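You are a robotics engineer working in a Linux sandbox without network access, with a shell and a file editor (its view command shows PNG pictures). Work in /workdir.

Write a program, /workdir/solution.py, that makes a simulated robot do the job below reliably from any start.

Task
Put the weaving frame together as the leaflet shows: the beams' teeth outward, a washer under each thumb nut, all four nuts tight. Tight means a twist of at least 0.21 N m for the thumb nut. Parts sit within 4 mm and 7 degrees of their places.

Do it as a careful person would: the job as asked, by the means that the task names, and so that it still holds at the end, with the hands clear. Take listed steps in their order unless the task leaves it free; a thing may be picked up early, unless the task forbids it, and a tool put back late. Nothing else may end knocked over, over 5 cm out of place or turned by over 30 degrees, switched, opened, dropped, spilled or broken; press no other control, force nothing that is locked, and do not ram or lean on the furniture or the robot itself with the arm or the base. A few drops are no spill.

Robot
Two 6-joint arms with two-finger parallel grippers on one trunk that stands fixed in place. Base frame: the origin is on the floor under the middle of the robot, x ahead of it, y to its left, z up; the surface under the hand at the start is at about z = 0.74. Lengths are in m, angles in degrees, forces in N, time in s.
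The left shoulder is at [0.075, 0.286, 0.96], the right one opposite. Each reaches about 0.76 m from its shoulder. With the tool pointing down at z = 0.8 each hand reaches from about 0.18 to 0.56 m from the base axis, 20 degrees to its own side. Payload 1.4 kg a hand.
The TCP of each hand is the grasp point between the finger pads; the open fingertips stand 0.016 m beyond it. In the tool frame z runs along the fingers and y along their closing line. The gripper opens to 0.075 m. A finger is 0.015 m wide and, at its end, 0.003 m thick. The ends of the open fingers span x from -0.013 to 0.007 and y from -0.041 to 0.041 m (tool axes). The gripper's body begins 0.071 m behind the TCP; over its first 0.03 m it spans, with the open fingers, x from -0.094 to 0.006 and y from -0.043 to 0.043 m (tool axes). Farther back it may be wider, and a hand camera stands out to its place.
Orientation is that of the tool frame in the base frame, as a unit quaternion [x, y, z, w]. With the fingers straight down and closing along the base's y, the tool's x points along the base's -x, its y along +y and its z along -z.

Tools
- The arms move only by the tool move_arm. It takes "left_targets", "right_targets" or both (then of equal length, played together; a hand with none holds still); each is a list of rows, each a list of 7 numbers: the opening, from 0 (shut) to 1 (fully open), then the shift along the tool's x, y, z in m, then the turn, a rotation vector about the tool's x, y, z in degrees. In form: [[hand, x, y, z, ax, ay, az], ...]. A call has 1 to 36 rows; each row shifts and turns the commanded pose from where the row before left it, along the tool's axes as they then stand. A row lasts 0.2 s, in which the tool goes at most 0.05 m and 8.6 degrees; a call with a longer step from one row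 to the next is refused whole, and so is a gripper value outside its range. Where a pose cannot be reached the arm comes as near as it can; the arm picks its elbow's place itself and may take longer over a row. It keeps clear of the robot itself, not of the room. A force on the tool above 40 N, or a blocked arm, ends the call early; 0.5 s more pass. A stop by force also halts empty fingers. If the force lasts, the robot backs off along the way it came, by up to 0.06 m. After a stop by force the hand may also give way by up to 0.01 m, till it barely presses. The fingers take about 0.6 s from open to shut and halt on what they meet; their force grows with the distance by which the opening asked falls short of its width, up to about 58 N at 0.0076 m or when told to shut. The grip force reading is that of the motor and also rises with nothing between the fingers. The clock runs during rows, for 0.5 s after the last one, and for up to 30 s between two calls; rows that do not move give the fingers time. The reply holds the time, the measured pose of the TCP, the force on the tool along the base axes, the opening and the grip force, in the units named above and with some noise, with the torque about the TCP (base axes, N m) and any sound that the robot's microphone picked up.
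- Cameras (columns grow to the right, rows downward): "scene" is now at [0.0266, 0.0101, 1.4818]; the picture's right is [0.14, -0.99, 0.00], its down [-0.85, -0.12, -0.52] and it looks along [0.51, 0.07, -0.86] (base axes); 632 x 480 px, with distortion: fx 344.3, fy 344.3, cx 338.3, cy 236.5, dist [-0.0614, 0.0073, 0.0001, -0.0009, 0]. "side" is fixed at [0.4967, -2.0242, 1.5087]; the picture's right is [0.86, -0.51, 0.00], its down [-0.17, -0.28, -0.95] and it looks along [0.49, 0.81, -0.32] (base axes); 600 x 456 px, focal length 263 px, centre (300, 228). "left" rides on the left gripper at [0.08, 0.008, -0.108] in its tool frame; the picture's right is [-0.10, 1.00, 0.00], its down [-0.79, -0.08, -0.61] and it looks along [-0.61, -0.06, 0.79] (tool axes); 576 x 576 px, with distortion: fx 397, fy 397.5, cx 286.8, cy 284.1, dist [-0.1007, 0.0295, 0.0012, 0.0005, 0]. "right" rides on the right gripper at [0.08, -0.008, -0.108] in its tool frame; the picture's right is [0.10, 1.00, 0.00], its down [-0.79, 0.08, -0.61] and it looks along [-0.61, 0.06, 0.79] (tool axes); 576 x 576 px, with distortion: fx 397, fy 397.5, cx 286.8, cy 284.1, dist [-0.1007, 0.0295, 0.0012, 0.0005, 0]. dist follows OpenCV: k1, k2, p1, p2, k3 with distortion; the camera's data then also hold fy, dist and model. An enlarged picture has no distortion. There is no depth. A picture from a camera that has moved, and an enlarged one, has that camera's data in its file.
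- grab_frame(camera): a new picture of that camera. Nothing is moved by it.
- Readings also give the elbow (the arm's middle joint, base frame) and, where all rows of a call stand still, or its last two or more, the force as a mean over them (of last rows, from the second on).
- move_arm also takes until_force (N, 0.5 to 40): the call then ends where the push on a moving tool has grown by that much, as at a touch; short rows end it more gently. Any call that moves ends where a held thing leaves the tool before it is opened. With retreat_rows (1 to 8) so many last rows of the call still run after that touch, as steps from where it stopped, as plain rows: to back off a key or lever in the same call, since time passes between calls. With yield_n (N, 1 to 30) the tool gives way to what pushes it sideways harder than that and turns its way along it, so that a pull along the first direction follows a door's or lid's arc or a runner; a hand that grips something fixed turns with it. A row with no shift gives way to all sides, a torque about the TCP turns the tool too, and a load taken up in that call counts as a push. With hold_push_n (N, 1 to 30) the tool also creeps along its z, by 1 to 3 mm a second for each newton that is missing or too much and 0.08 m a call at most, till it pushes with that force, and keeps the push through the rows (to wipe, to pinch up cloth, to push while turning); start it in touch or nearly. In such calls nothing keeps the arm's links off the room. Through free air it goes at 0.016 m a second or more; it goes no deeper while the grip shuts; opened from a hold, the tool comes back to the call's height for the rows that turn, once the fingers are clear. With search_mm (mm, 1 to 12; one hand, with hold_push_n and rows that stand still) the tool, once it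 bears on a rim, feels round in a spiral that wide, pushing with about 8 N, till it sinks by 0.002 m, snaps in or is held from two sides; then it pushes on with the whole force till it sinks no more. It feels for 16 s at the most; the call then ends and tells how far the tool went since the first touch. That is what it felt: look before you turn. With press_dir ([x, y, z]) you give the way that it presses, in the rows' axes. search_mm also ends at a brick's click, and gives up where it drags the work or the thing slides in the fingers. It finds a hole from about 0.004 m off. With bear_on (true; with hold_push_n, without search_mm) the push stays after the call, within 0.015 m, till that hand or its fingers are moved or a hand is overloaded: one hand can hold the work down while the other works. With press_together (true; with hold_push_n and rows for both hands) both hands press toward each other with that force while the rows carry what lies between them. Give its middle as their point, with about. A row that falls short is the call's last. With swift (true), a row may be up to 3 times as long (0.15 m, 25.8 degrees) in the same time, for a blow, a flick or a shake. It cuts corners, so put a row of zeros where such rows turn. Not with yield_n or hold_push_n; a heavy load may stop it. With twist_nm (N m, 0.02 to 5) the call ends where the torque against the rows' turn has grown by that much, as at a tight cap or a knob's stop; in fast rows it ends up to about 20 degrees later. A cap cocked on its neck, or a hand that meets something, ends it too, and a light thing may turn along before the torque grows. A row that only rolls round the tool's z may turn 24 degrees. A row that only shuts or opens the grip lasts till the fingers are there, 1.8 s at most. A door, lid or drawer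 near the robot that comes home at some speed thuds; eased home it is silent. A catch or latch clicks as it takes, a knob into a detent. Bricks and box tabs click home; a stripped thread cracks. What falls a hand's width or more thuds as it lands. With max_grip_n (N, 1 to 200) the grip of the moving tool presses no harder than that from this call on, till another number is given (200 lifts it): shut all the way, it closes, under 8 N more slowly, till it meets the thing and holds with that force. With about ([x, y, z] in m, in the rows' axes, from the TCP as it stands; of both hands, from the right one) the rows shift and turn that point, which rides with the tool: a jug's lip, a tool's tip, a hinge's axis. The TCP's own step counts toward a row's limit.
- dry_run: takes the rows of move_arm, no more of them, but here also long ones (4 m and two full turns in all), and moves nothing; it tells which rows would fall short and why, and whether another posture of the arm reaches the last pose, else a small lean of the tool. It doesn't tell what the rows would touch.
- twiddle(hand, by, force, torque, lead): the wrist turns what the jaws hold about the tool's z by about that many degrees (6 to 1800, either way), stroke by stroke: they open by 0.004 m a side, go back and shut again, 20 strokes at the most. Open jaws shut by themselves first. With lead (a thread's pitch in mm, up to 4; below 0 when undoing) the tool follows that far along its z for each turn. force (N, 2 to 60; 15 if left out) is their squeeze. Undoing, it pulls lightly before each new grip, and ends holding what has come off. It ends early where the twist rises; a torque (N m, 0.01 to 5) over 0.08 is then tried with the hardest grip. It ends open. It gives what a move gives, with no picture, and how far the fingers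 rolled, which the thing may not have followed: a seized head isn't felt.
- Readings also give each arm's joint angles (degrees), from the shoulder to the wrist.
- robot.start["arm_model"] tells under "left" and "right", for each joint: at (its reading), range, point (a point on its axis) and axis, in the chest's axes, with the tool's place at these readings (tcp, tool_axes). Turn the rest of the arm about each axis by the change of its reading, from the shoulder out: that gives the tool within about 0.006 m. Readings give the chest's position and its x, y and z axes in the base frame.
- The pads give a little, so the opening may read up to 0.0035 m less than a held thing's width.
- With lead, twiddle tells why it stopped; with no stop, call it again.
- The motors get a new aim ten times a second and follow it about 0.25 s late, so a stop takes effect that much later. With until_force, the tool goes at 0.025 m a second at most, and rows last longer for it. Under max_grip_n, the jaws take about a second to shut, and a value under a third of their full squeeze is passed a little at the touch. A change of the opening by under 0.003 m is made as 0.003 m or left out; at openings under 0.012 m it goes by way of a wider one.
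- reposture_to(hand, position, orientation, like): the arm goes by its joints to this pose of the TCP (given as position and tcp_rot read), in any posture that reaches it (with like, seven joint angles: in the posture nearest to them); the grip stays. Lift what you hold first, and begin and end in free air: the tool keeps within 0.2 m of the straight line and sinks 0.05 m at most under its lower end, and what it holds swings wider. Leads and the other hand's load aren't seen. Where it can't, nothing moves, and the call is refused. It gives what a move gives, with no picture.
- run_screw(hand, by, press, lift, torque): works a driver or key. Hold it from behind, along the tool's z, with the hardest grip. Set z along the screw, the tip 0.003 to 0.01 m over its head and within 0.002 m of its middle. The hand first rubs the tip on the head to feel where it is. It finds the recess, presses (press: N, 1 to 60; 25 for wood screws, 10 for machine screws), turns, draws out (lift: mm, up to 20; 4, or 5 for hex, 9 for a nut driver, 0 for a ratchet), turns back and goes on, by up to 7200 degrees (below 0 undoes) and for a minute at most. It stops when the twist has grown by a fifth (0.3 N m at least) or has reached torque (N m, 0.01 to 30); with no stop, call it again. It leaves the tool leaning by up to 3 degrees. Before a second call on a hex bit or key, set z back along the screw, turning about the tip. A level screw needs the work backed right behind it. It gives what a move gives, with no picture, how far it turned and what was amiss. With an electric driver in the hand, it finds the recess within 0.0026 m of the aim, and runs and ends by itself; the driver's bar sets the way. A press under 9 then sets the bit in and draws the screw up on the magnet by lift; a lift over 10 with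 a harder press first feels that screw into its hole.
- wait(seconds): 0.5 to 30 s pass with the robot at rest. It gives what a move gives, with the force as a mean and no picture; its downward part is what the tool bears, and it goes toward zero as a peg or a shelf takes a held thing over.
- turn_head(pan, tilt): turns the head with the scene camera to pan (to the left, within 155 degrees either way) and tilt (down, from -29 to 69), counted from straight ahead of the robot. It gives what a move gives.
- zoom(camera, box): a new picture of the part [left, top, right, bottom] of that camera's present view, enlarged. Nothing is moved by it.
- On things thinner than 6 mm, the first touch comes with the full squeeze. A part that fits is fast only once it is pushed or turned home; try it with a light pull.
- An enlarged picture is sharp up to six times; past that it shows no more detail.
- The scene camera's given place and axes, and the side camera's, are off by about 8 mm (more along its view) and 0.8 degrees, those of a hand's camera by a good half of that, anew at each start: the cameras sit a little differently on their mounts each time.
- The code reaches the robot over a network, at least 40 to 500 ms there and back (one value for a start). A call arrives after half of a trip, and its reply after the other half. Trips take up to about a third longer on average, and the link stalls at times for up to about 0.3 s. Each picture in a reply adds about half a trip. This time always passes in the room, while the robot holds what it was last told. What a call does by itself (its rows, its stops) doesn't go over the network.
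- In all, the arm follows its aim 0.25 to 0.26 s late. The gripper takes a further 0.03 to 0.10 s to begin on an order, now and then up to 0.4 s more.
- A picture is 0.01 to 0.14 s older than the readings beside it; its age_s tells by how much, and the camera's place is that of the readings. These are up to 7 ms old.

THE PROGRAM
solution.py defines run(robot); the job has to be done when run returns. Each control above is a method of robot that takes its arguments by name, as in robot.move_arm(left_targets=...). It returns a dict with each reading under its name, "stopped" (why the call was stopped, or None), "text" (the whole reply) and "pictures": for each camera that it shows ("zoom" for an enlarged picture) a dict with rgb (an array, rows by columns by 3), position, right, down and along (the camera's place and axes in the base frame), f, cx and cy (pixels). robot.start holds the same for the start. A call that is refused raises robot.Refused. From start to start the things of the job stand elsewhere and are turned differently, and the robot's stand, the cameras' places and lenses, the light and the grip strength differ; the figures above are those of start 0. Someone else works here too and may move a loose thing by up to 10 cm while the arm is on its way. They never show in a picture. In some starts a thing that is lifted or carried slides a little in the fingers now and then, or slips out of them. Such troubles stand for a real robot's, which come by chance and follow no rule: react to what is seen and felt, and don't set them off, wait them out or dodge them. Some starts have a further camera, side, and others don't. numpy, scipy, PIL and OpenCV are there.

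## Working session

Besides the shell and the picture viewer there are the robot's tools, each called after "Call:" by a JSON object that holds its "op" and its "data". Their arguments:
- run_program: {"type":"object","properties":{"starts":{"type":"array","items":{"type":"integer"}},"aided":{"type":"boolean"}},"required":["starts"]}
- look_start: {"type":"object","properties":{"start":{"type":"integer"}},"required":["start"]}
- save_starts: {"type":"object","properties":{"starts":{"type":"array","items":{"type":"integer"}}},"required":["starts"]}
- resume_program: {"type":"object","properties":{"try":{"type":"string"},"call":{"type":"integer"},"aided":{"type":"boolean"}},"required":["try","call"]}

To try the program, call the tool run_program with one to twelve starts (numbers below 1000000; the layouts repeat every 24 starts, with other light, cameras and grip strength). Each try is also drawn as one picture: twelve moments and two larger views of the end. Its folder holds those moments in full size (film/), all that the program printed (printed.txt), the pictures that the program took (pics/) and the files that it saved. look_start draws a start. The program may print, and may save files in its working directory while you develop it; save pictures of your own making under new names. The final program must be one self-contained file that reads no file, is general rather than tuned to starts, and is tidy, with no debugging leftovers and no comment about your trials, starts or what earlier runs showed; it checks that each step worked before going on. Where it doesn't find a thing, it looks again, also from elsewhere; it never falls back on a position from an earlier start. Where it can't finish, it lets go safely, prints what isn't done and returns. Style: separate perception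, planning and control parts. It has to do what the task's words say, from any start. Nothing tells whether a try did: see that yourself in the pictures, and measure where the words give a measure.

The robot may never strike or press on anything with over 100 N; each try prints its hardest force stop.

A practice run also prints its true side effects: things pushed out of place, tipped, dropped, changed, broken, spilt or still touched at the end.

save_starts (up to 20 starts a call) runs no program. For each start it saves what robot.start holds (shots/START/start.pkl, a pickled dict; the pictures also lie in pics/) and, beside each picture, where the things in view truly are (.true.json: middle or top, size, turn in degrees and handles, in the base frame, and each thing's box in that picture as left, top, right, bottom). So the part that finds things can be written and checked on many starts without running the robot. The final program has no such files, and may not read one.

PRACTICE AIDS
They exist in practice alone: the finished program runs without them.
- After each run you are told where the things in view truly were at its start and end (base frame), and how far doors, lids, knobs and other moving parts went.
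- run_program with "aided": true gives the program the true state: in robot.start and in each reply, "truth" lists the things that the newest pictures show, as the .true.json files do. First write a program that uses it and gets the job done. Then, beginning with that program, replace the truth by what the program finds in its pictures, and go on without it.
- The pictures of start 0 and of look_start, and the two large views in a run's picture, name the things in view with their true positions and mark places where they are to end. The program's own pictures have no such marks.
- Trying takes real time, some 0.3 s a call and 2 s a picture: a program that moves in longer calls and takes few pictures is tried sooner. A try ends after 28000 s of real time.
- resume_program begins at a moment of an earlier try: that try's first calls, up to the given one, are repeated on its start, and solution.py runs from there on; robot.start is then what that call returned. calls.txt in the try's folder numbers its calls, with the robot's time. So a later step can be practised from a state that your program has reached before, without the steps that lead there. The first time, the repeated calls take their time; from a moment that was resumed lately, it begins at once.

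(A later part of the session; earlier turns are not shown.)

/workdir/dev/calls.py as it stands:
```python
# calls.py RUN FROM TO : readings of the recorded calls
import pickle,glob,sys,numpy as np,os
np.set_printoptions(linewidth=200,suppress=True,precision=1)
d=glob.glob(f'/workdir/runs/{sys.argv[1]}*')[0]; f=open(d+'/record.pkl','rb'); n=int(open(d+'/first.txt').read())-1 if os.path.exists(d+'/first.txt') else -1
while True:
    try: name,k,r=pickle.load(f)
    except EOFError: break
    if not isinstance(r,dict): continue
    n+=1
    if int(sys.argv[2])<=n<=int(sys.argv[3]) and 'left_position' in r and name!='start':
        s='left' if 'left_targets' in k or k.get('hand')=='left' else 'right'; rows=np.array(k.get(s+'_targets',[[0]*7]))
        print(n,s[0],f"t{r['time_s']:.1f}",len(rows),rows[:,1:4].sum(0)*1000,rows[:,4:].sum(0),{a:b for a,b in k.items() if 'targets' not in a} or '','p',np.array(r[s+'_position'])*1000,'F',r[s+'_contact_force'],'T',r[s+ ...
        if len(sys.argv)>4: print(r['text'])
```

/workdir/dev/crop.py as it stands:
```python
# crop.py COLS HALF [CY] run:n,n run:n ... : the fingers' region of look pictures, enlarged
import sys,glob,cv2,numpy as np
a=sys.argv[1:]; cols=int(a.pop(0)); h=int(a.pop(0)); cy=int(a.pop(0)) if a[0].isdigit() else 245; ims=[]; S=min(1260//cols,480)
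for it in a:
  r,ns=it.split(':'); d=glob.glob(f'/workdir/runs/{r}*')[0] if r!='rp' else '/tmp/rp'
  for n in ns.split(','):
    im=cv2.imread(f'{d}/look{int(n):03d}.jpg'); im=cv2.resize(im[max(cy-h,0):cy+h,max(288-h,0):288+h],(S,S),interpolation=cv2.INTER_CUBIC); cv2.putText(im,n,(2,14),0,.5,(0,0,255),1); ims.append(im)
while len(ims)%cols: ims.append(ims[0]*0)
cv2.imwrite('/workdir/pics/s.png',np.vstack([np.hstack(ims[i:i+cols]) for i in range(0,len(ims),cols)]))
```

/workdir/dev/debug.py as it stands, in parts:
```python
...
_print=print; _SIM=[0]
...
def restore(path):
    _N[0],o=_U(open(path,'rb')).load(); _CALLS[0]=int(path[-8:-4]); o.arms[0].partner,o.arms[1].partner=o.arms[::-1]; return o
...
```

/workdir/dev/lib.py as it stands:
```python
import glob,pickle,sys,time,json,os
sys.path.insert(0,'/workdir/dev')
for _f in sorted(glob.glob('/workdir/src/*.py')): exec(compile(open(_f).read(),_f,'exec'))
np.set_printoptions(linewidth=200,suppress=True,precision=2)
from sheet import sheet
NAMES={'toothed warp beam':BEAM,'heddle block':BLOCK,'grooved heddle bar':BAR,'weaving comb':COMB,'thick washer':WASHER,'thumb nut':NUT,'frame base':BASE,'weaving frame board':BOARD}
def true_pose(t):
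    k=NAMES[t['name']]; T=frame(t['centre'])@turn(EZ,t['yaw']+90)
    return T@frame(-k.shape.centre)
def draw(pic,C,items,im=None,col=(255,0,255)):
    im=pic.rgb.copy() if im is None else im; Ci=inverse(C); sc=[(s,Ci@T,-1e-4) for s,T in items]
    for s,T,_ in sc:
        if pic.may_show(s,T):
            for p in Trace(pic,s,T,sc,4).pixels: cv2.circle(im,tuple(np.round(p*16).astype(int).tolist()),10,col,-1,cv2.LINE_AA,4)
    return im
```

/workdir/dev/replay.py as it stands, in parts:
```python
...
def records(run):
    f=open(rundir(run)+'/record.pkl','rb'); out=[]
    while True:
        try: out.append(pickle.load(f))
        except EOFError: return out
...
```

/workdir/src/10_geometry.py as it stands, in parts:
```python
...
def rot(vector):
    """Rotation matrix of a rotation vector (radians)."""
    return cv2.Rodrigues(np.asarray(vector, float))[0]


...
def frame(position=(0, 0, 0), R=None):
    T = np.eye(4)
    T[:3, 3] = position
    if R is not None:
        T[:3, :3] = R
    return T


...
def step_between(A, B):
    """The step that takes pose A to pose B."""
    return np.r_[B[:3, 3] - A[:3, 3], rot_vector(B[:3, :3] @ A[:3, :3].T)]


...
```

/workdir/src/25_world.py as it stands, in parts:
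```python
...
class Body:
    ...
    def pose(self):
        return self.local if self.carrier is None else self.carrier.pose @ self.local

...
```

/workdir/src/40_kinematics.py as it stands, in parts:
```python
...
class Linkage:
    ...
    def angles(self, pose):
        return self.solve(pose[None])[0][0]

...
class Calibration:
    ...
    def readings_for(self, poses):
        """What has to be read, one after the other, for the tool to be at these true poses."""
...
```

Call:
{"op": "run_program", "data": {"starts": [34,35,52,54,49,51,55,80]}}

```text
start 34: the program ran to its end; ended at 1562 s after 742 calls; force stops 0; side effects: none; picture: runs/033_start34/film.png
truly, at the start (base frame, m): toothed warp beam middle [0.51, 0.22, 0.767], turned -90.0 degrees; heddle block middle [0.503, -0.395, 0.772], turned -62.0 degrees; toothed warp beam middle [0.51, 0.29, 0.767], turned -90.0 degrees; heddle block middle [0.58, -0.256, 0.772], turned -85.0 degrees; grooved heddle bar middle [0.587, 0.417, 0.76], turned 74.0 degrees; weaving comb middle [0.62, -0.34, 0.789], turned -90.0 degrees; thick washer middle [0.545, -0.18, 0.759], turned -90.0 degrees; thick washer middle [0.545, -0.235, 0.759], turned -90.0 degrees; thick washer middle [0.545, -0.29, 0.759], turned -90.0 degrees; thick washer middle [0.545, -0.345, 0.759], turned -90.0 degrees; thumb nut middle [0.56, -0.393, 0.756], turned -177.0 degrees; thumb nut middle [0.427, -0.165, 0.756], turned 10.0 degrees; thumb nut middle [0.424, -0.38, 0.756], turned 155.0 degrees; thumb nut middle [0.381, -0.242, 0.756], turned -70.0 degrees; frame base middle [0.52, 0.02, 0.776], turned -90.0 degrees; weaving frame board middle [0.51, 0.02, 0.754], turned -90.0 degrees
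truly, at the end (base frame, m): toothed warp beam middle [0.523, -0.096, 0.777], turned -91.0 degrees; heddle block middle [0.599, -0.013, 0.78], turned -92.0 degrees; toothed warp beam middle [0.526, 0.133, 0.777], turned 89.0 degrees; heddle block middle [0.449, -0.009, 0.78], turned -91.0 degrees; grooved heddle bar middle [0.524, -0.011, 0.794], turned -91.0 degrees; weaving comb middle [0.526, 0.059, 0.791], turned -92.0 degrees; thick washer middle [0.597, -0.093, 0.787], turned -122.0 degrees; thick washer middle [0.451, 0.13, 0.787], turned -135.0 degrees; thick washer middle [0.601, 0.127, 0.787], turned 94.0 degrees; thumb nut middle [0.452, 0.13, 0.796], turned -159.0 degrees; thumb nut middle [0.597, -0.093, 0.796], turned -9.0 degrees; thumb nut middle [0.448, -0.09, 0.796], turned 51.0 degrees; thumb nut middle [0.602, 0.127, 0.796], turned -53.0 degrees
Looking again: the bar is not in the fingers as it was.
Looking again: the bar is not in the fingers as it was.
Looking again: the bar does not sit in its place.
Looking again: the left hand's picture does not match the scene.
The weaving frame is put together.

start 35: the program ran to its end; ended at 1423 s after 687 calls; force stops 0; side effects: none; picture: runs/033_start35/film.png
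truly, at the start (base frame, m): toothed warp beam middle [0.46, 0.22, 0.767], turned -90.0 degrees; heddle block middle [0.57, -0.18, 0.776], turned -90.0 degrees; toothed warp beam middle [0.46, 0.29, 0.767], turned -90.0 degrees; heddle block middle [0.433, -0.284, 0.772], turned 15.0 degrees; grooved heddle bar middle [0.479, 0.4, 0.76], turned -64.0 degrees; weaving comb middle [0.57, -0.34, 0.789], turned -90.0 degrees; thick washer middle [0.495, -0.18, 0.759], turned -90.0 degrees; thick washer middle [0.495, -0.235, 0.759], turned -90.0 degrees; thick washer middle [0.495, -0.29, 0.759], turned -90.0 degrees; thick washer middle [0.495, -0.345, 0.759], turned -90.0 degrees; thumb nut middle [0.316, -0.217, 0.756], turned -46.0 degrees; thumb nut middle [0.423, -0.203, 0.756], turned 42.0 degrees; thumb nut middle [0.348, -0.317, 0.756], turned -98.0 degrees; thumb nut middle [0.448, -0.348, 0.756], turned -121.0 degrees; frame base middle [0.47, 0.02, 0.776], turned -90.0 degrees; weaving frame board middle [0.46, 0.02, 0.754], turned -90.0 degrees
truly, at the end (base frame, m): toothed warp beam middle [0.465, -0.093, 0.777], turned -91.0 degrees; heddle block middle [0.541, -0.008, 0.78], turned -90.0 degrees; toothed warp beam middle [0.467, 0.137, 0.777], turned 90.0 degrees; heddle block middle [0.391, -0.007, 0.78], turned 90.0 degrees; grooved heddle bar middle [0.466, -0.008, 0.794], turned -90.0 degrees; weaving comb middle [0.467, 0.061, 0.791], turned -90.0 degrees; thick washer middle [0.39, -0.088, 0.787], turned 104.0 degrees; thick washer middle [0.54, -0.088, 0.787], turned 15.0 degrees; thick washer middle [0.542, 0.131, 0.787], turned -37.0 degrees; thumb nut middle [0.542, 0.131, 0.796], turned -32.0 degrees; thumb nut middle [0.54, -0.089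, 0.796], turned -6.0 degrees; thumb nut middle [0.39, -0.088, 0.796], turned 81.0 degrees; thumb nut middle [0.392, 0.132, 0.796], turned -143.0 degrees
Looking again: the bar does not sit in its place.
The weaving frame is put together.

start 52: the program ran to its end; ended at 1456 s after 801 calls; force stops 0; side effects: none; picture: runs/033_start52/film.png
truly, at the start (base frame, m): toothed warp beam middle [0.46, 0.27, 0.767], turned -90.0 degrees; heddle block middle [0.523, -0.102, 0.761], turned 89.0 degrees; toothed warp beam middle [0.46, 0.34, 0.767], turned -90.0 degrees; heddle block middle [0.61, -0.219, 0.772], turned 101.0 degrees; grooved heddle bar middle [0.376, 0.465, 0.76], turned 69.0 degrees; weaving comb middle [0.57, -0.29, 0.789], turned -90.0 degrees; thick washer middle [0.495, -0.13, 0.759], turned -90.0 degrees; thick washer middle [0.495, -0.185, 0.759], turned -90.0 degrees; thick washer middle [0.495, -0.24, 0.759], turned -90.0 degrees; thick washer middle [0.495, -0.295, 0.759], turned -90.0 degrees; thumb nut middle [0.321, -0.124, 0.756], turned 162.0 degrees; thumb nut middle [0.511, -0.34, 0.756], turned -56.0 degrees; thumb nut middle [0.342, -0.307, 0.756], turned -74.0 degrees; thumb nut middle [0.331, -0.2, 0.756], turned 114.0 degrees; frame base middle [0.47, 0.07, 0.776], turned -90.0 degrees; weaving frame board middle [0.46, 0.07, 0.754], turned -90.0 degrees
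truly, at the end (base frame, m): toothed warp beam middle [0.469, -0.045, 0.777], turned -89.0 degrees; heddle block middle [0.393, 0.039, 0.78], turned -90.0 degrees; toothed warp beam middle [0.466, 0.184, 0.777], turned 91.0 degrees; heddle block middle [0.543, 0.04, 0.78], turned 90.0 degrees; grooved heddle bar middle [0.467, 0.04, 0.794], turned 90.0 degrees; weaving comb middle [0.467, 0.109, 0.791], turned -90.0 degrees; thick washer middle [0.391, 0.178, 0.787], turned -95.0 degrees; thick washer middle [0.393, -0.041, 0.787], turned 119.0 degrees; thumb nut middle [0.541, 0.18, 0.796], turned 105.0 degrees; thumb nut middle [0.391, 0.179, 0.796], turned -27.0 degrees; thumb nut middle [0.393, -0.041, 0.796], turned 103.0 degrees; thumb nut middle [0.543, -0.04, 0.796], turned 69.0 degrees
Looking again: the left hand did not get there (stopped in row 5 (left hand): the held thing left the tool; the commanded pose is now the measured one).
The weaving frame is put together.

start 54: the program ran to its end; ended at 1611 s after 808 calls; force stops 0; side effects: none; picture: runs/033_start54/film.png
truly, at the start (base frame, m): toothed warp beam middle [0.51, 0.32, 0.767], turned -90.0 degrees; heddle block middle [0.481, -0.115, 0.772], turned 70.0 degrees; toothed warp beam middle [0.51, 0.39, 0.767], turned -90.0 degrees; heddle block middle [0.62, -0.15, 0.776], turned -90.0 degrees; grooved heddle bar middle [0.515, 0.528, 0.76], turned 91.0 degrees; weaving comb middle [0.62, -0.24, 0.789], turned -90.0 degrees; thick washer middle [0.545, -0.08, 0.759], turned -90.0 degrees; thick washer middle [0.545, -0.135, 0.759], turned -90.0 degrees; thick washer middle [0.545, -0.19, 0.759], turned -90.0 degrees; thick washer middle [0.545,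 -0.245, 0.759], turned -90.0 degrees; thumb nut middle [0.423, -0.045, 0.756], turned 60.0 degrees; thumb nut middle [0.538, -0.309, 0.749], turned -170.0 degrees; thumb nut middle [0.374, -0.253, 0.756], turned 97.0 degrees; thumb nut middle [0.495, -0.23, 0.756], turned -62.0 degrees; frame base middle [0.52, 0.12, 0.776], turned -90.0 degrees; weaving frame board middle [0.51, 0.12, 0.754], turned -90.0 degrees
truly, at the end (base frame, m): toothed warp beam middle [0.524, 0.01, 0.777], turned -89.0 degrees; heddle block middle [0.597, 0.096, 0.78], turned 91.0 degrees; toothed warp beam middle [0.519, 0.239, 0.777], turned 91.0 degrees; heddle block middle [0.446, 0.093, 0.78], turned -89.0 degrees; grooved heddle bar middle [0.52, 0.095, 0.794], turned 91.0 degrees; weaving comb middle [0.52, 0.164, 0.791], turned 91.0 degrees; thick washer middle [0.444, 0.232, 0.787], turned -133.0 degrees; thick washer middle [0.594, 0.236, 0.787], turned -51.0 degrees; thumb nut middle [0.594, 0.236, 0.796], turned 47.0 degrees; thumb nut middle [0.598, 0.016, 0.796], turned -72.0 degrees; thumb nut middle [0.448, 0.013, 0.796], turned -98.0 degrees; thumb nut middle [0.444, 0.233, 0.796], turned -75.0 degrees
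Looking again: the nut is not in the fingers as it was.
Looking again: the bar does not sit in its place.
The weaving frame is put together.

start 49: the program ran to its end; ended at 1823 s after 917 calls; force stops 0; side effects: none; picture: runs/033_start49/film.png
truly, at the start (base frame, m): toothed warp beam middle [0.51, 0.37, 0.767], turned -90.0 degrees; heddle block middle [0.649, -0.269, 0.753], turned 146.0 degrees; toothed warp beam middle [0.51, 0.44, 0.767], turned -90.0 degrees; heddle block middle [0.392, -0.155, 0.772], turned -151.0 degrees; grooved heddle bar middle [0.472, 0.586, 0.76], turned 82.0 degrees; weaving comb middle [0.62, -0.19, 0.789], turned -90.0 degrees; thick washer middle [0.545, -0.03, 0.759], turned -90.0 degrees; thick washer middle [0.545, -0.085, 0.759], turned -90.0 degrees; thick washer middle [0.545, -0.14, 0.759], turned -90.0 degrees; thick washer middle [0.545, -0.195, 0.759], turned -90.0 degrees; thumb nut middle [0.436, -0.028, 0.756], turned 9.0 degrees; thumb nut middle [0.489, -0.088, 0.756], turned -177.0 degrees; thumb nut middle [0.484, -0.214, 0.756], turned -50.0 degrees; thumb nut middle [0.375, -0.235, 0.756], turned 74.0 degrees; frame base middle [0.52, 0.17, 0.776], turned -90.0 degrees; weaving frame board middle [0.51, 0.17, 0.754], turned -90.0 degrees
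truly, at the end (base frame, m): toothed warp beam middle [0.517, 0.059, 0.777], turned -91.0 degrees; heddle block middle [0.442, 0.145, 0.78], turned -91.0 degrees; toothed warp beam middle [0.519, 0.289, 0.777], turned 89.0 degrees; heddle block middle [0.592, 0.143, 0.78], turned -91.0 degrees; grooved heddle bar middle [0.516, 0.145, 0.794], turned 89.0 degrees; weaving comb middle [0.518, 0.214, 0.791], turned -91.0 degrees; thick washer middle [0.445, 0.285, 0.787], turned -83.0 degrees; thick washer middle [0.442, 0.065, 0.787], turned -120.0 degrees; thumb nut middle [0.594, 0.283, 0.796], turned -40.0 degrees; thumb nut middle [0.591, 0.063, 0.796], turned 180.0 degrees; thumb nut middle [0.441, 0.065, 0.796], turned -32.0 degrees; thumb nut middle [0.444, 0.285, 0.796], turned 46.0 degrees
Looking again: the washer cannot be set down as it is held.
Looking again: the block has not come along.
Looking again: the comb is not in the fingers as it was.
Looking again: the comb is not in the fingers as it was.
The weaving frame is put together.

start 51: the program ran to its end; ended at 1023 s after 486 calls; force stops 1, the hardest at 54 N; side effects: none; picture: runs/033_start51/film.png
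truly, at the start (base frame, m): toothed warp beam middle [0.51, 0.32, 0.767], turned -90.0 degrees; heddle block middle [0.571, -0.324, 0.75], turned 126.0 degrees; toothed warp beam middle [0.51, 0.39, 0.767], turned -90.0 degrees; heddle block middle [0.538, -0.288, 0.772], turned -70.0 degrees; grooved heddle bar middle [0.453, 0.516, 0.76], turned -163.0 degrees; weaving comb middle [0.62, -0.24, 0.789], turned -90.0 degrees; thick washer middle [0.545, -0.08, 0.759], turned -90.0 degrees; thick washer middle [0.545, -0.135, 0.759], turned -90.0 degrees; thick washer middle [0.545, -0.19, 0.759], turned -90.0 degrees; thick washer middle [0.545, -0.245, 0.759], turned -90.0 degrees; thumb nut middle [0.393, -0.059, 0.756], turned -111.0 degrees; thumb nut middle [0.456, -0.044, 0.756], turned -88.0 degrees; thumb nut middle [0.402, -0.177, 0.756], turned 66.0 degrees; thumb nut middle [0.479, -0.226, 0.756], turned 79.0 degrees; frame base middle [0.52, 0.12, 0.776], turned -90.0 degrees; weaving frame board middle [0.51, 0.12, 0.754], turned -90.0 degrees
truly, at the end (base frame, m): toothed warp beam middle [0.52, 0.005, 0.777], turned -91.0 degrees; heddle block middle [0.571, -0.324, 0.75], turned 126.0 degrees; toothed warp beam middle [0.521, 0.235, 0.777], turned 90.0 degrees; heddle block middle [0.538, -0.288, 0.772], turned -70.0 degrees; grooved heddle bar middle [0.453, 0.516, 0.76], turned -163.0 degrees; weaving comb middle [0.62, -0.24, 0.789], turned -90.0 degrees; thick washer middle [0.49, -0.036, 0.751], turned -50.0 degrees; thick washer middle [0.526, 0.075, 0.751], turned -82.0 degrees; thick washer middle [0.596, 0.229, 0.787], turned -53.0 degrees; thick washer middle [0.587, 0.042, 0.771], turned 29.0 degrees; thumb nut middle [0.393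, -0.059, 0.756], turned -111.0 degrees; thumb nut middle [0.456, -0.044, 0.756], turned -88.0 degrees; thumb nut middle [0.402, -0.177, 0.756], turned 66.0 degrees; thumb nut middle [0.479, -0.226, 0.756], turned 79.0 degrees
Looking again: the left hand's picture does not match the scene.
Looking again: the beam cannot be set down as it is held.
Looking again: the washer has gone from under the hand.
Looking again: the left hand did not get there (stopped in row 13 (left hand): the arm was blocked; the commanded pose is now the measured one).
Looking again: the base is not where it was.
Looking again: the left hand did not get there (stopped in row 16 (left hand): the arm was blocked; the commanded pose is now the measured one).
Looking again: the fingers did not close on the washer as they should.
Looking again: the fingers did not close on the washer as they should.
Looking again: the fingers did not close on the washer as they should.
Not done: a washer is not in its place; a washer is not in its place; a washer is not in its place; a nut is not in its place; a nut is not in its place; a nut is not in its place; a nut is not in its place; a block is not in its place; a block is not in its place; a bar is not in its place; a comb is not in its place.

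start 55: the program ran to its end; ended at 1428 s after 799 calls; force stops 0; side effects: none; picture: runs/033_start55/film.png
truly, at the start (base frame, m): toothed warp beam middle [0.51, 0.32, 0.767], turned -90.0 degrees; heddle block middle [0.639, -0.025, 0.759], turned -33.0 degrees; toothed warp beam middle [0.51, 0.39, 0.767], turned -90.0 degrees; heddle block middle [0.683, -0.284, 0.753], turned 70.0 degrees; grooved heddle bar middle [0.465, 0.507, 0.76], turned 59.0 degrees; weaving comb middle [0.62, -0.24, 0.789], turned -90.0 degrees; thick washer middle [0.545, -0.08, 0.759], turned -90.0 degrees; thick washer middle [0.545, -0.135, 0.759], turned -90.0 degrees; thick washer middle [0.545, -0.19, 0.759], turned -90.0 degrees; thick washer middle [0.545, -0.245, 0.759], turned -90.0 degrees; thumb nut middle [0.523, -0.295, 0.756], turned 25.0 degrees; thumb nut middle [0.395, -0.096, 0.756], turned -38.0 degrees; thumb nut middle [0.372, -0.203, 0.756], turned 115.0 degrees; thumb nut middle [0.401, -0.266, 0.756], turned 79.0 degrees; frame base middle [0.52, 0.12, 0.776], turned -90.0 degrees; weaving frame board middle [0.51, 0.12, 0.754], turned -90.0 degrees
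truly, at the end (base frame, m): toothed warp beam middle [0.523, 0.009, 0.777], turned -90.0 degrees; heddle block middle [0.597, 0.095, 0.78], turned -90.0 degrees; toothed warp beam middle [0.521, 0.239, 0.777], turned 91.0 degrees; heddle block middle [0.447, 0.093, 0.78], turned 90.0 degrees; grooved heddle bar middle [0.521, 0.093, 0.794], turned 90.0 degrees; weaving comb middle [0.522, 0.163, 0.791], turned -89.0 degrees; thick washer middle [0.596, 0.234, 0.787], turned 21.0 degrees; thick washer middle [0.598, 0.015, 0.787], turned 13.0 degrees; thumb nut middle [0.448, 0.013, 0.796], turned 149.0 degrees; thumb nut middle [0.596, 0.234, 0.796], turned 21.0 degrees; thumb nut middle [0.598, 0.014, 0.796], turned 174.0 degrees; thumb nut middle [0.446, 0.233, 0.796], turned 44.0 degrees
The weaving frame is put together.

start 80: the program ran to its end; ended at 1341 s after 759 calls; force stops 0; side effects: none; picture: runs/033_start80/film.png
truly, at the start (base frame, m): toothed warp beam middle [0.41, 0.37, 0.767], turned -90.0 degrees; heddle block middle [0.279, -0.014, 0.772], turned 53.0 degrees; toothed warp beam middle [0.41, 0.44, 0.767], turned -90.0 degrees; heddle block middle [0.467, -0.123, 0.767], turned -9.0 degrees; grooved heddle bar middle [0.401, 0.55, 0.76], turned 93.0 degrees; weaving comb middle [0.52, -0.19, 0.789], turned -90.0 degrees; thick washer middle [0.445, -0.03, 0.759], turned -90.0 degrees; thick washer middle [0.445, -0.085, 0.759], turned -90.0 degrees; thick washer middle [0.444, -0.143, 0.759], turned -85.0 degrees; thick washer middle [0.445, -0.195, 0.759], turned -90.0 degrees; thumb nut middle [0.268, -0.095, 0.756], turned 78.0 degrees; thumb nut middle [0.329, -0.259, 0.751], turned -6.0 degrees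; thumb nut middle [0.402, -0.174, 0.756], turned 91.0 degrees; thumb nut middle [0.285, -0.162, 0.756], turned 26.0 degrees; frame base middle [0.42, 0.17, 0.776], turned -90.0 degrees; weaving frame board middle [0.41, 0.17, 0.754], turned -90.0 degrees
truly, at the end (base frame, m): toothed warp beam middle [0.415, 0.288, 0.777], turned 91.0 degrees; heddle block middle [0.494, 0.145, 0.78], turned -88.0 degrees; toothed warp beam middle [0.422, 0.058, 0.777], turned -88.0 degrees; heddle block middle [0.344, 0.141, 0.78], turned -89.0 degrees; grooved heddle bar middle [0.419, 0.142, 0.794], turned 92.0 degrees; weaving comb middle [0.418, 0.213, 0.791], turned -88.0 degrees; thick washer middle [0.491, 0.285, 0.787], turned 1.0 degrees; thick washer middle [0.496, 0.065, 0.787], turned 1.0 degrees; thumb nut middle [0.49, 0.285, 0.796], turned 143.0 degrees; thumb nut middle [0.34, 0.281, 0.796], turned 119.0 degrees; thumb nut middle [0.346, 0.061, 0.796], turned -68.0 degrees; thumb nut middle [0.496, 0.065, 0.796], turned -166.0 degrees
Looking again: the washer is not in the fingers as it was.
Looking again: the washer has gone from under the hand.
The weaving frame is put together.
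```

```bash
cd /workdir; grep -n -E "MOVE|SETBACK|STOP|SOUND|SURVEY|FOUND" runs/033_start51/log.txt | sed -E 's/SURVEY ([0-9]+s) base (\[[^]]*\]).*(washer.*washer.*|washer.*)/SURVEY \2 \3/' | cut -c1-170
```

```text
1:[13] SURVEY [524.1 120.2] washer [ 549 -135  759] seated 0
12:[34] MOVE left beam from [514.5 320.1 767. ] cost 2.0 lean 28 w 0.0357 to 0 t=129
27:[66] MOVE left beam from [514.7 390.4 767. ] cost 10.3 lean 0 w 0.0357 to (array([384.5, 122.5, 749. ]), 90, 0) t=228
32:[96] STOP move_arm stopped in row 1 (left hand): the arm was blocked (hand on something outside); the commanded pose is now the measured one
35:[102] SETBACK Looking again: the left hand's picture does not match the scene. go_over<look<take<carry<fill<work sim 202 real 301
36:[111] SURVEY [524.  120.3] washer [ 548 -189  759] seated 1
37:[111] MOVE left beam from [515.6 391.1 767. ] cost 11.8 lean 20 w 0.0357 to (array([394.4, 122.5, 749. ]), -90, 0) t=322
45:[130] MOVE left beam from [388.8 122.4 757. ] cost 4.2 lean 0 w 0.0357 to 1 t=386
50:[141] SETBACK Looking again: the beam cannot be set down as it is held. hover<seat<carry<fill<work sim 278 real 419
51:[154] SURVEY [524.1 120.4] washer [ 549 -134  759] seated 1
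52:[154] MOVE left beam from [517.5 277.5 757. ] cost 0.3 lean 10 w 0.0357 to 1 t=456
67:[185] MOVE left washer from [548.7 -79.6 758.8] cost 7.0 lean 35 w 0.022 to 0 t=580
70:[191] STOP move_arm stopped in row 1 (left hand): the arm was blocked (hand on something outside); the commanded pose is now the measured one
73:[199] SETBACK Looking again: the washer has gone from under the hand. take<carry<fill<work sim 385 real 630
74:[210] SURVEY [524.1 120.3] washer [494 -35 751] seated 2
75:[210] MOVE right washer from [ 548.4 -189.4  758.8] cost 11.8 lean 10 w 0.022 to (array([ 445., -110.,  749.]), 0, 0) t=674
83:[229] MOVE left washer from [ 446.  -109.8  751. ] cost 3.6 lean 28 w 0.022 to 0 t=747
97:[261] MOVE right washer from [ 548.1 -244.4  758.8] cost 14.5 lean 10 w 0.022 to (array([ 443.5, -107. ,  749. ]), 0, 0) t=985
105:[281] MOVE left washer from [ 444.4 -106.9  751. ] cost 6.3 lean 35 w 0.022 to 1 t=1052
110:[294] STOP move_arm stopped in row 13 (left hand): the arm was blocked; the commanded pose is now the measured one
111:[294] SETBACK Looking again: the left hand did not get there (stopped in row 13 (left hand): the arm was blocked; the commanded pose is now the measured one). travel<
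112:[308] SURVEY [524.1 120.2] washer [522  76 754] seated 3
113:[308] MOVE left washer from [522.2  76.1 754.4] cost 4.9 lean 35 w 0.022 to 1 t=1133
115:[311] True FOUND AGAIN 4/0 True 0s
128:[340] SETBACK Looking again: the base is not where it was. go_over<look<check_load<enter<seat<carry<fill<work sim 677 real 1253
129:[342] STOP move_arm stopped in row 17 (left hand): the force on the tool passed its limit at 54 N (the readings are from after the stop); the commanded pose is now th
130:[354] SURVEY [523.9 120.2] washer [494 -35 751] seated 3
131:[354] MOVE right washer from [ 548.5 -134.5  758.8] cost 15.7 lean 20 w 0.022 to (array([ 448., -107.,  749.]), 0, 0) t=1313
139:[373] MOVE left washer from [ 448.3 -106.8  751. ] cost 6.8 lean 35 w 0.022 to 1 t=1374
144:[386] STOP move_arm stopped in row 16 (left hand): the arm was blocked; the commanded pose is now the measured one
145:[386] SETBACK Looking again: the left hand did not get there (stopped in row 16 (left hand): the arm was blocked; the commanded pose is now the measured one). travel<
146:[400] SURVEY [523.9 120.2] washer [530  76 751] seated 3
157:[421] MOVE left washer from [529.8  75.5 751.3] cost 8.3 lean 35 w 0.022 to 1 t=1504
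159:[425] True FOUND AGAIN 5/1 True 0s
160:[425] MOVE left washer from [534.9  75.3 751. ] cost 8.3 lean 35 w 0.022 to 1 t=1520
164:[434] SETBACK Looking again: the fingers did not close on the washer as they should. take<carry<fill<work sim 919 real 1533
165:[444] SURVEY [523.8 120.2] washer [494 -35 751] seated 3
166:[444] MOVE left washer from [530.1  75.8 751. ] cost 8.4 lean 35 w 0.022 to 1 t=1551
173:[463] SETBACK Looking again: the fingers did not close on the washer as they should. take<carry<fill<work sim 970 real 1579
174:[473] SURVEY [523.8 120.2] washer [530  76 751] seated 3
175:[473] MOVE left washer from [530.1  75.7 751. ] cost 8.4 lean 35 w 0.022 to 1 t=1601
179:[483] SETBACK Looking again: the fingers did not close on the washer as they should. take<carry<fill<work sim 1011 real 1620
```

```bash
cd /workdir; python3 dev/calls.py 033_start51 91 102 | cut -c1-170; sed -n 27,35p runs/033_start51/log.txt | cut -c1-100; python3 dev/calls.py 033_start51 186 199 | cut -c1-170
```

```text
91 l t188.6 1 [-1.5  0.  -1.3] [-0.1 -0.6 -0. ]  p [514.5 386.9 780.3] F [4.7, 1.0, -0.2] T [0.0, 0.01, 0.01] o 0.0453 0.1 
93 l t191.4 3 [-15.5   4.2  -4.5] [-0.  -0.2 -0.2]  p [518.6 387.7 781.6] F [2.0, 0.6, -1.3] T [0.0, 0.02, 0.02] o 0.0453 0.0 
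94 l t192.6 1 [-6.4  1.5 -2.3] [-0.  -0.  -0.1]  p [524.1 388.3 783.7] F [-0.6, -0.2, -0.1] T [0.0, -0.02, -0.02] o 0.0453 0.1 
95 l t193.8 1 [-1.9  0.3 -0.5] [0.1 0.5 0. ]  p [533.6 390.9 801.5] F [4.4, 0.0, 25.6] T [0.0, -0.16, 0.09] o 0.0453 0.1 
96 l t195.4 1 [ 1.7 -1.8  6.1] [0.5 1.5 0.1]  p [540.8 392.8 807.4] F [0.4, -0.1, 5.9] T [-0.13, -0.02, 0.03] o 0.0453 0.1 stopped in row 1 (left hand): the arm was block
97 l t196.5 1 [12.2 -5.1 22.5] [2.4 6.2 0.4]  p [537.  392.4 806.3] F [-0.2, -0.9, 8.1] T [0.12, 0.02, -0.07] o 0.0453 0.2 
98 l t197.7 1 [ 2.6 -1.5  7.8] [0.8 1.8 0.1]  p [528.5 390.4 794.7] F [0.9, -0.1, -1.4] T [0.03, 0.0, -0.01] o 0.0453 0.3 
99 l t198.9 1 [ 0.4 -0.9  3.6] [0.5 1.  0.2]  p [528.7 390.4 796.4] F [1.2, 0.2, -1.1] T [-0.02, 0.04, 0.03] o 0.0453 0.1 
101 r t201.6 1 [0 0 0] [0 0 0] {'seconds': 0.5} p [ 117.2 -508.8  996.6] F [-0.2, 0.1, -0.3] T [-0.02, -0.02, 0.01] o 0.075 0.0 
[66] MOVE left beam from [514.7 390.4 767. ] cost 10.3 lean 0 w 0.0357 to (array([384.5, 122.5, 749.
[68] l25 0.56/748 b0.9/77 t 11.3/0.2 m 0.97 d 0.1/0.1
[76] l26 0.27/761 b0.3/63 t 3.3/0.1 m 0.62 d 1.2/0.2
[84] l27 0.45/697 b0.7/47 t 4.0/0.3 m 0.93 d 0.8/0.2
[92] l28 0.38/613 b0.7/50 t 13.5/0.3 m 0.76 d 0.8/0.2
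[96] STOP move_arm stopped in row 1 (left hand): the arm was blocked (hand on something outside); th
[100] l29 0.07/760 b0.0/60 t 0.0/0.0 m None d 0.0/0.0
[102] l30 0.07/732 b0.1/57 t 0.0/0.0 m None d 0.0/0.0
[102] SETBACK Looking again: the left hand's picture does not match the scene. go_over<look<take<car
186 l t365.9 22 [-114.3 -291.2   25.8] [  9.3 -27.6  26.8]  p [547.6 -59.4 806.8] F [1.1, 0.2, -0.6] T [0.01, 0.05, -0.02] o 0.0321 0.1 
188 r t369.6 1 [0 0 0] [0 0 0] {'seconds': 0.5} p [ 117.2 -508.8  996.6] F [0.2, -0.2, 0.0] T [0.02, 0.0, -0.01] o 0.075 0.1 
190 l t373.3 4 [ -9.1 -11.8  34.7] [ 0.1 -1.4  0.2]  p [555.5 -65.9 811.4] F [-1.3, 1.0, 0.2] T [-0.03, -0.01, -0.01] o 0.0321 0.0 
191 l t375.0 1 [ 1.5 -6.5 19.2] [-0.1  0.4  0.3]  p [563.7 -73.1 839. ] F [-3.3, 2.1, 15.6] T [-0.11, 0.28, -0.12] o 0.0321 0.1 stopped in row 1 (left hand): the arm was 
192 l t376.2 3 [ 29.5 -10.3  51.2] [-0.5  4.5  0.9]  p [551.8 -66.  805.4] F [1.8, -0.6, -1.2] T [0.05, 0.05, 0.0] o 0.0321 0.0 
193 l t377.3 1 [ 0.4 -2.3 10.1] [ 0.  -0.1  0.1]  p [561.5 -73.7 813.3] F [-0.6, 0.3, 1.7] T [-0.02, -0.03, -0.02] o 0.0321 0.1 
194 l t378.5 1 [ 5.5 -2.1 10.3] [-0.1  1.1  0.2]  p [551.9 -67.4 794.1] F [-0.5, 0.5, -2.1] T [-0.03, 0.05, -0.01] o 0.0321 0.0 
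195 l t379.6 1 [-1.4 -1.7  6.6] [-0.  -0.1  0. ]  p [558.2 -73.2 803.8] F [-0.6, -0.1, 1.7] T [-0.06, 0.0, -0.03] o 0.0321 0.0 
196 l t380.8 1 [ 3.  -1.3  8. ] [-0.1  0.7  0.1]  p [553.1 -69.3 793.4] F [0.8, -1.0, -1.8] T [0.05, 0.06, 0.01] o 0.0321 0.0 
198 r t384.8 1 [0 0 0] [0 0 0] {'seconds': 0.5} p [ 117.2 -508.8  996.6] F [0.4, -0.1, 0.1] T [-0.02, -0.03, 0.0] o 0.075 0.1 
```

View /workdir/runs/033_start51/film.png

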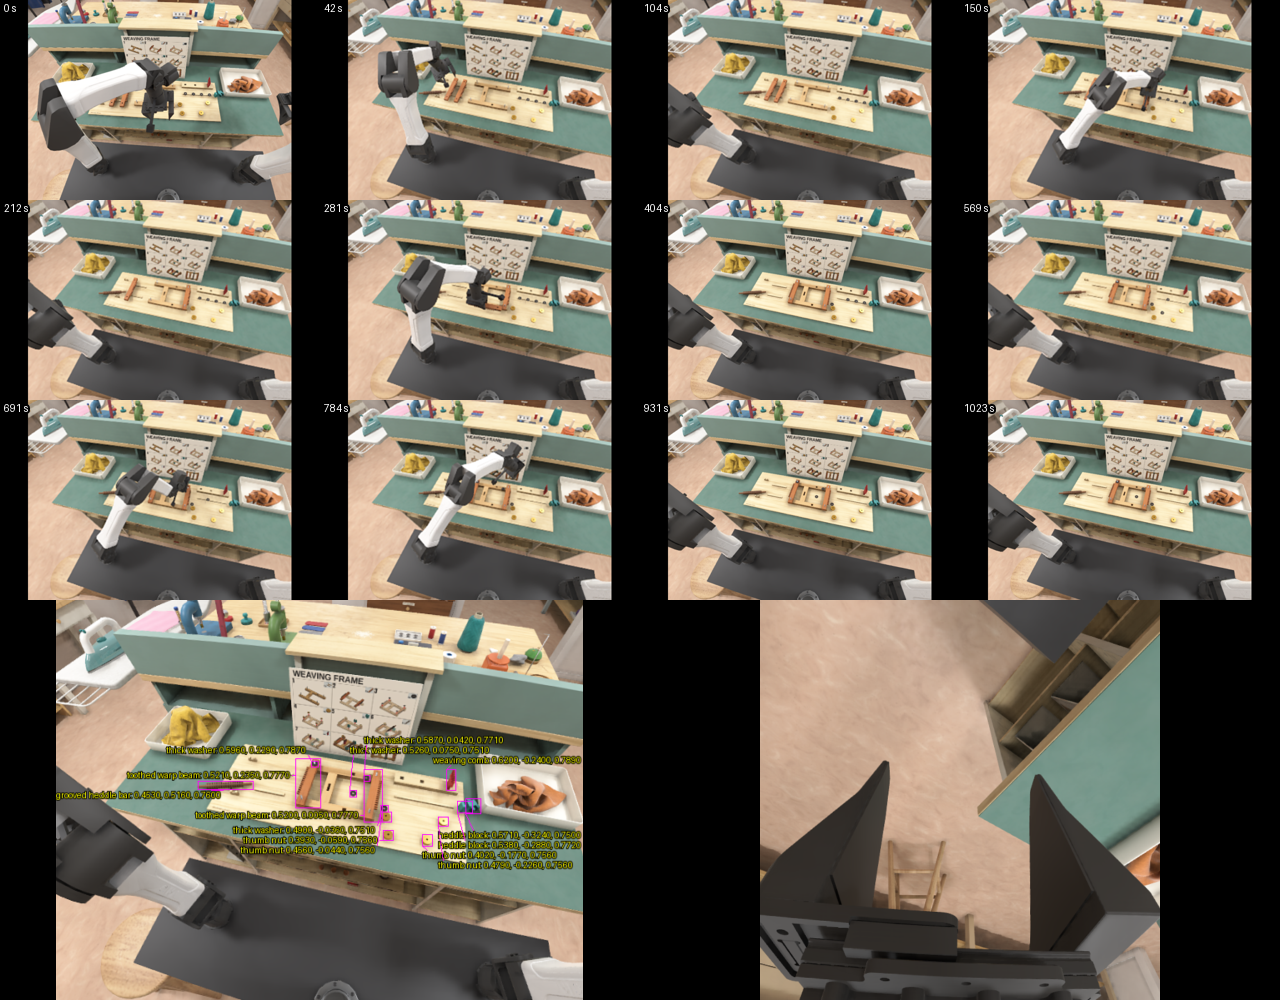

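```bash
cd /workdir; cat > dev/wobble.py <<'E'
# wobble.py RUN [-v]: how far each short move of an arm misses the step that was asked for
exec(open('/workdir/dev/replay.py').read())
rd=lambda r,s: frame(r[s+'_position'],Rotation.from_quat(r[s+'_tcp_rot']).as_matrix())
def moves(run):
    rec=records(run); last=rec[0][2]; cmd={s:rd(last,s) for s in('left','right')}; c=0; out=[]
    for n,k,r in rec[1:]:
        if not isinstance(r,dict): continue
        c+=1
        if n!='move_arm': continue
        s='left' if k.get('left_targets') else 'right'; rows=k[s+'_targets']
        for row in rows: cmd[s]=cmd[s]@frame(row[1:4],rot(np.radians(row[4:])))
        out.append((c,s,len(rows),step_between(cmd[s],rd(r,s)),np.array(r[s+'_joint angles']),np.array(r[s+'_position']),np.array(r[s+'_contact_force']),r['stopped'],r['time_s']-last['time_s']))
        if r['stopped']: cmd={x:rd(r,x) for x in cmd}
        last=r
    return out
if __name__=='__main__':
    run=sys.argv[1]; a,b=map(int,sys.argv[2:4])
    for c,s,n,d,q,p,F,st,dt in moves(run):
        if a<=c<=b: _print(c,s[0],n,'miss',np.round(d[:3]*1000).astype(int),'q',np.round(q[[0,1,3,4,5,6]]).astype(int),'F',np.round(F).astype(int),'%.1f'%dt,'STOP' if st else '')
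E
python3 dev/wobble.py 033_start51 52 99
```

```text
52 l 1 miss [-1 -1 -1] q [ 35  62  48  52 108  30] F [1 1 0] 2.1 
54 l 1 miss [-1  0 -2] q [ 35  61  48  52 107  30] F [ 3 -1 -1] 2.1 
56 l 8 miss [-1  0  0] q [ 35  61  50  50 107  30] F [ 0 -1  0] 3.5 
58 l 2 miss [-1  0  0] q [ 35  62  51  48 107  30] F [-2  3 -1] 2.3 
60 l 10 miss [-1  0  1] q [ 35  62  52  46 107  29] F [ 0 -1  1] 4.0 
62 l 4 miss [-2  0  2] q [ 35  63  54  45 107  29] F [0 0 0] 2.7 
64 l 1 miss [0 0 2] q [ 35  63  53  45 107  29] F [-2  1  0] 2.4 
65 l 3 miss [-1  0 -1] q [ 35  61  51  48 107  29] F [ 3 -2  0] 1.6 
67 l 22 miss [0 0 1] q [ -9  71  29  85  93 -11] F [3 0 0] 6.4 
69 l 3 miss [-9 -1  3] q [ -9  80  17  90  93 -12] F [ 0  1 -1] 2.9 
70 l 1 miss [-1 -1  7] q [ -8  79  17  87  93 -12] F [-2  0  0] 1.2 
71 l 1 miss [-9 -1  3] q [ -9  81  16  90  93 -12] F [ 1  0 -1] 1.3 
72 l 1 miss [-4 -1  5] q [ -8  80  16  88  93 -12] F [-1  0  1] 1.2 
73 l 1 miss [-10  -2   4] q [ -9  79  20  88  93 -12] F [ 1  1 -2] 1.4 
74 l 1 miss [-3 -1  6] q [ -9  80  16  88  93 -12] F [-1  0  2] 1.1 
75 l 1 miss [-1 -1  7] q [ -9  80  16  88  93 -12] F [-2  0  0] 1.3 
77 l 3 miss [-3 -1  5] q [ -9  74  32  79  93 -12] F [-6 -1  0] 3.0 
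78 l 1 miss [-3 -2  7] q [ -9  74  33  78  93 -12] F [-1 -1  0] 1.3 
79 l 1 miss [-5 -2  7] q [ -9  76  29  81  93 -12] F [4 1 0] 1.2 
80 l 1 miss [-5 -2  8] q [ -9  75  30  80  93 -12] F [1 0 0] 1.2 
81 l 1 miss [-5 -2  4] q [ -9  76  29  81  93 -12] F [-4  0  1] 1.3 
82 l 1 miss [-3 -1  6] q [ -9  74  31  79  93 -12] F [4 0 0] 1.2 
83 l 1 miss [-3 -1  6] q [ -9  74  32  78  93 -12] F [-7  0  0] 1.1 
85 l 1 miss [-11  -2   0] q [ -9  79  26  83  93 -12] F [ 6  1 -2] 2.1 
86 l 1 miss [ 0 -1  9] q [ -9  78  23  83  93 -12] F [ 1  0 -1] 1.4 
87 l 1 miss [1 0 8] q [ -9  77  27  80  93 -12] F [-6 -1  0] 1.3 
88 l 1 miss [-2 -1  5] q [ -9  77  28  80  93 -12] F [-5  0  0] 1.1 
89 l 1 miss [-4 -1  8] q [ -9  78  25  83  93 -12] F [4 1 0] 1.3 
90 l 1 miss [-8 -1  3] q [ -9  79  24  84  93 -12] F [ 4  1 -2] 1.2 
91 l 1 miss [-6 -1  3] q [ -9  79  23  84  93 -12] F [5 1 0] 1.2 
93 l 3 miss [-18  -4   2] q [ -9  82  18  86  93 -12] F [ 2  1 -1] 2.8 
94 l 1 miss [-19  -4   2] q [ -9  82  16  86  93 -12] F [-1  0  0] 1.2 
95 l 1 miss [-12  -2  20] q [ -9  81  14  86  93 -12] F [ 4  0 26] 1.2 
96 l 1 miss [-2  2 32] q [ -9  80  14  85  94 -11] F [0 0 6] 1.6 STOP
97 l 1 miss [ 9  2 22] q [ -9  80  14  86  94 -11] F [ 0 -1  8] 1.1 
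98 l 1 miss [ 4  2 18] q [ -9  82  15  86  94 -11] F [ 1  0 -1] 1.2 
99 l 1 miss [ 5  2 23] q [ -9  80  16  86  94 -11] F [ 1  0 -1] 1.2 
```

```bash
cd /workdir; cat > /tmp/a.py <<'E'
__name__='x'
exec(open('/workdir/dev/wobble.py').read())
rows=[]
for d in sorted(glob.glob('/workdir/runs/03[123]*')):
    run=d.split('/')[-1]; M=moves(run); prev={}
    for c,s,n,dd,q,p,F,st,dt in M:
        if s in prev and n<=3 and not st and np.linalg.norm(F)<8: rows.append((q[3],np.linalg.norm(dd[:3]-prev[s])*1000))
        prev[s]=dd[:3]*(not st)
    sn=sorted(glob.glob(d+'/snap*'))[-1]; _ROBOT[0]=None; h=restore(sn); out=[]
    for a in h.arms:
        L=a.linkage; T=L.pose(np.array([0,70,40+L.straight,70,0,0.])); r=a.calibration.readings_for([T])[0]
        out.append(f'{a.side[0]} bend 40 -> read {L.angles(r)[2]-L.straight:.0f}')
    _print(run,'straight %.1f'%L.straight,*out,'min q3',{s:min(m[4][3] for m in M if m[1]==s) for s in('left','right')},flush=True)
rows=np.array(rows); pickle.dump(rows,open('/tmp/rows.pkl','wb'))
for lo,hi in((0,18),(18,22),(22,26),(26,30),(30,34),(34,38),(38,42),(42,50),(50,60),(60,80),(80,140)):
    v=rows[(rows[:,0]>=lo)&(rows[:,0]<hi),1]
    if len(v): _print(lo,hi,len(v),np.round(np.percentile(v,[50,90,98]),1))
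E
python3 /tmp/a.py
```

```text
031_start28 straight 13.8 l bend 40 -> read 39 r bend 40 -> read 45 min q3 {'left': np.float64(49.4), 'right': np.float64(46.5)}
031_start30 straight 13.8 l bend 40 -> read 36 r bend 40 -> read 48 min q3 {'left': np.float64(40.9), 'right': np.float64(48.6)}
031_start32 straight 13.8 l bend 40 -> read 44 r bend 40 -> read 47 min q3 {'left': np.float64(62.7), 'right': np.float64(58.6)}
031_start48 straight 13.8 l bend 40 -> read 33 r bend 40 -> read 41 min q3 {'left': np.float64(49.6), 'right': np.float64(45.0)}
032_start26 straight 13.7 l bend 40 -> read 44 r bend 40 -> read 51 min q3 {'left': np.float64(56.8), 'right': np.float64(53.8)}
032_start29 straight 13.8 l bend 40 -> read 46 r bend 40 -> read 32 min q3 {'left': np.float64(63.3), 'right': np.float64(49.6)}
032_start33 straight 13.8 l bend 40 -> read 39 r bend 40 -> read 23 min q3 {'left': np.float64(57.3), 'right': np.float64(20.3)}
032_start56 straight 13.8 l bend 40 -> read 49 r bend 40 -> read 49 min q3 {'left': np.float64(64.3), 'right': np.float64(55.6)}
033_start34 straight 13.8 l bend 40 -> read 23 r bend 40 -> read 40 min q3 {'left': np.float64(43.2), 'right': np.float64(58.6)}
033_start35 straight 13.8 l bend 40 -> read 56 r bend 40 -> read 47 min q3 {'left': np.float64(58.4), 'right': np.float64(55.4)}
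033_start49 straight 13.8 l bend 40 -> read 30 r bend 40 -> read 40 min q3 {'left': np.float64(24.9), 'right': np.float64(47.1)}
033_start51 straight 13.8 l bend 40 -> read 32 r bend 40 -> read 44 min q3 {'left': np.float64(14.0), 'right': np.float64(64.6)}
033_start52 straight 13.8 l bend 40 -> read 37 r bend 40 -> read 46 min q3 {'left': np.float64(45.0), 'right': np.float64(62.3)}
033_start54 straight 13.8 l bend 40 -> read 35 r bend 40 -> read 45 min q3 {'left': np.float64(49.9), 'right': np.float64(48.1)}
033_start55 straight 13.7 l bend 40 -> read 44 r bend 40 -> read 43 min q3 {'left': np.float64(52.1), 'right': np.float64(46.5)}
033_start80 straight 13.8 l bend 40 -> read 41 r bend 40 -> read 42 min q3 {'left': np.float64(57.6), 'right': np.float64(59.5)}
0 18 16 [ 9.6 16.9 28.1]
18 22 2 [12.4 17.5 18.5]
22 26 6 [ 7.1 12.2 13.9]
26 30 7 [ 3.6  9.4 15.2]
30 34 12 [1.3 2.6 3. ]
34 38 2 [1.8 2.3 2.4]
38 42 7 [0.9 1.7 1.8]
42 50 58 [1.1 2.8 3.7]
50 60 370 [1.2 2.6 3.6]
60 80 1986 [1.  2.2 3.3]
80 140 1702 [0.8 2.1 2.9]
```

```bash
cd /workdir; sed -n '166,179p' runs/033_start51/log.txt | cut -c1-100 | grep -v SURVEY; python3 dev/wobble.py 033_start51 474 483; python3 dev/wobble.py 033_start51 292 297;  python3 dev/wobble.py 033_start51 336 343; n=$(sed -n 178p runs/033_start51/log.txt | sed -E 's/.* l([0-9]+) .*/\1/'); python3 dev/crop.py 3 150 033_start51:$((n-2)),$((n-1)),$n
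```

```text
[444] MOVE left washer from [530.1  75.8 751. ] cost 8.4 lean 35 w 0.022 to 1 t=1551
[447] l129 0.56/1057 b0.8/897 t 3.4/0.1 m 1.17 d 1.5/0.0
[449] l130 0.53/1008 b0.7/932 t 0.7/0.1 m 1.24 d 0.3/0.3
[452] l131 0.50/986 b0.7/934 t 1.4/0.1 m 1.24 d 0.1/0.0
[456] l132 0.51/1000 b0.7/941 t 0.6/0.1 m 1.25 d 0.1/0.1
[459] l133 0.50/1004 b0.6/944 t 0.8/0.1 m 1.24 d 0.0/0.2
[462] l134 0.50/992 b0.7/931 t 0.9/0.2 m 1.27 d 0.1/0.1
[463] SETBACK Looking again: the fingers did not close on the washer as they should. take<carry<fill
[473] MOVE left washer from [530.1  75.7 751. ] cost 8.4 lean 35 w 0.022 to 1 t=1601
[476] l135 0.59/978 b0.9/777 t 1.3/0.2 m 1.2 d 0.4/0.0
[479] l136 0.60/846 b0.8/743 t 0.7/0.1 m 1.19 d 0.1/0.2
[482] l137 0.61/782 b0.9/696 t 0.8/0.1 m 1.2 d 0.1/0.0
[483] SETBACK Looking again: the fingers did not close on the washer as they should. take<carry<fill
474 l 36 miss [  1  -4 -20] q [ 31  45  86  23 109  24] F [-1  1  0] 17.5 
475 l 1 miss [  1  -4 -20] q [ 31  45  86  23 109  24] F [-2  2  1] 1.1 
477 l 3 miss [  3  -5 -19] q [ 30  49  86  19 109  24] F [-3  2  2] 2.4 
478 l 1 miss [  3  -5 -18] q [ 30  49  86  19 109  24] F [0 0 0] 1.1 
480 l 1 miss [  3  -5 -19] q [ 30  49  86  18 109  24] F [1 0 1] 2.1 
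481 l 3 miss [  4  -6 -20] q [ 31  50  86  17 110  24] F [-2  1  1] 1.5 
483 l 2 miss [  4  -5 -20] q [ 30  50  86  17 110  24] F [0 1 1] 3.1 
292 l 4 miss [-13  18  49] q [ 50  59  64  32 111  27] F [ 0  0 -1] 1.8 
294 l 13 miss [-25  28  40] q [29 78 17 58 92 -4] F [ 2  0 -1] 5.3 STOP
295 l 7 miss [  8  -5 -11] q [29 76 15 59 92 -4] F [0 1 3] 1.7 
296 l 17 miss [  3  -3 -23] q [27 48 89 14 99  8] F [-1  0  0] 4.5 
297 l 5 miss [  5  -5 -18] q [28 49 89 12 99  8] F [0 0 0] 1.9 
337 l 1 miss [ -9   4 -23] q [ 30  78  18  55 101  10] F [ 2 -1 -1] 6.2 
341 l 7 miss [ -7   1 -59] q [ 30  78  18  54 101  10] F [ 2 -1 -1] 6.2 
342 l 17 miss [ 78 -48  32] q [ 28  44  88 -10  98   9] F [-3  1  3] 4.6 STOP
343 l 24 miss [-10   7  -7] q [ 28  52  91 -18  98   9] F [0 1 3] 5.8 
```

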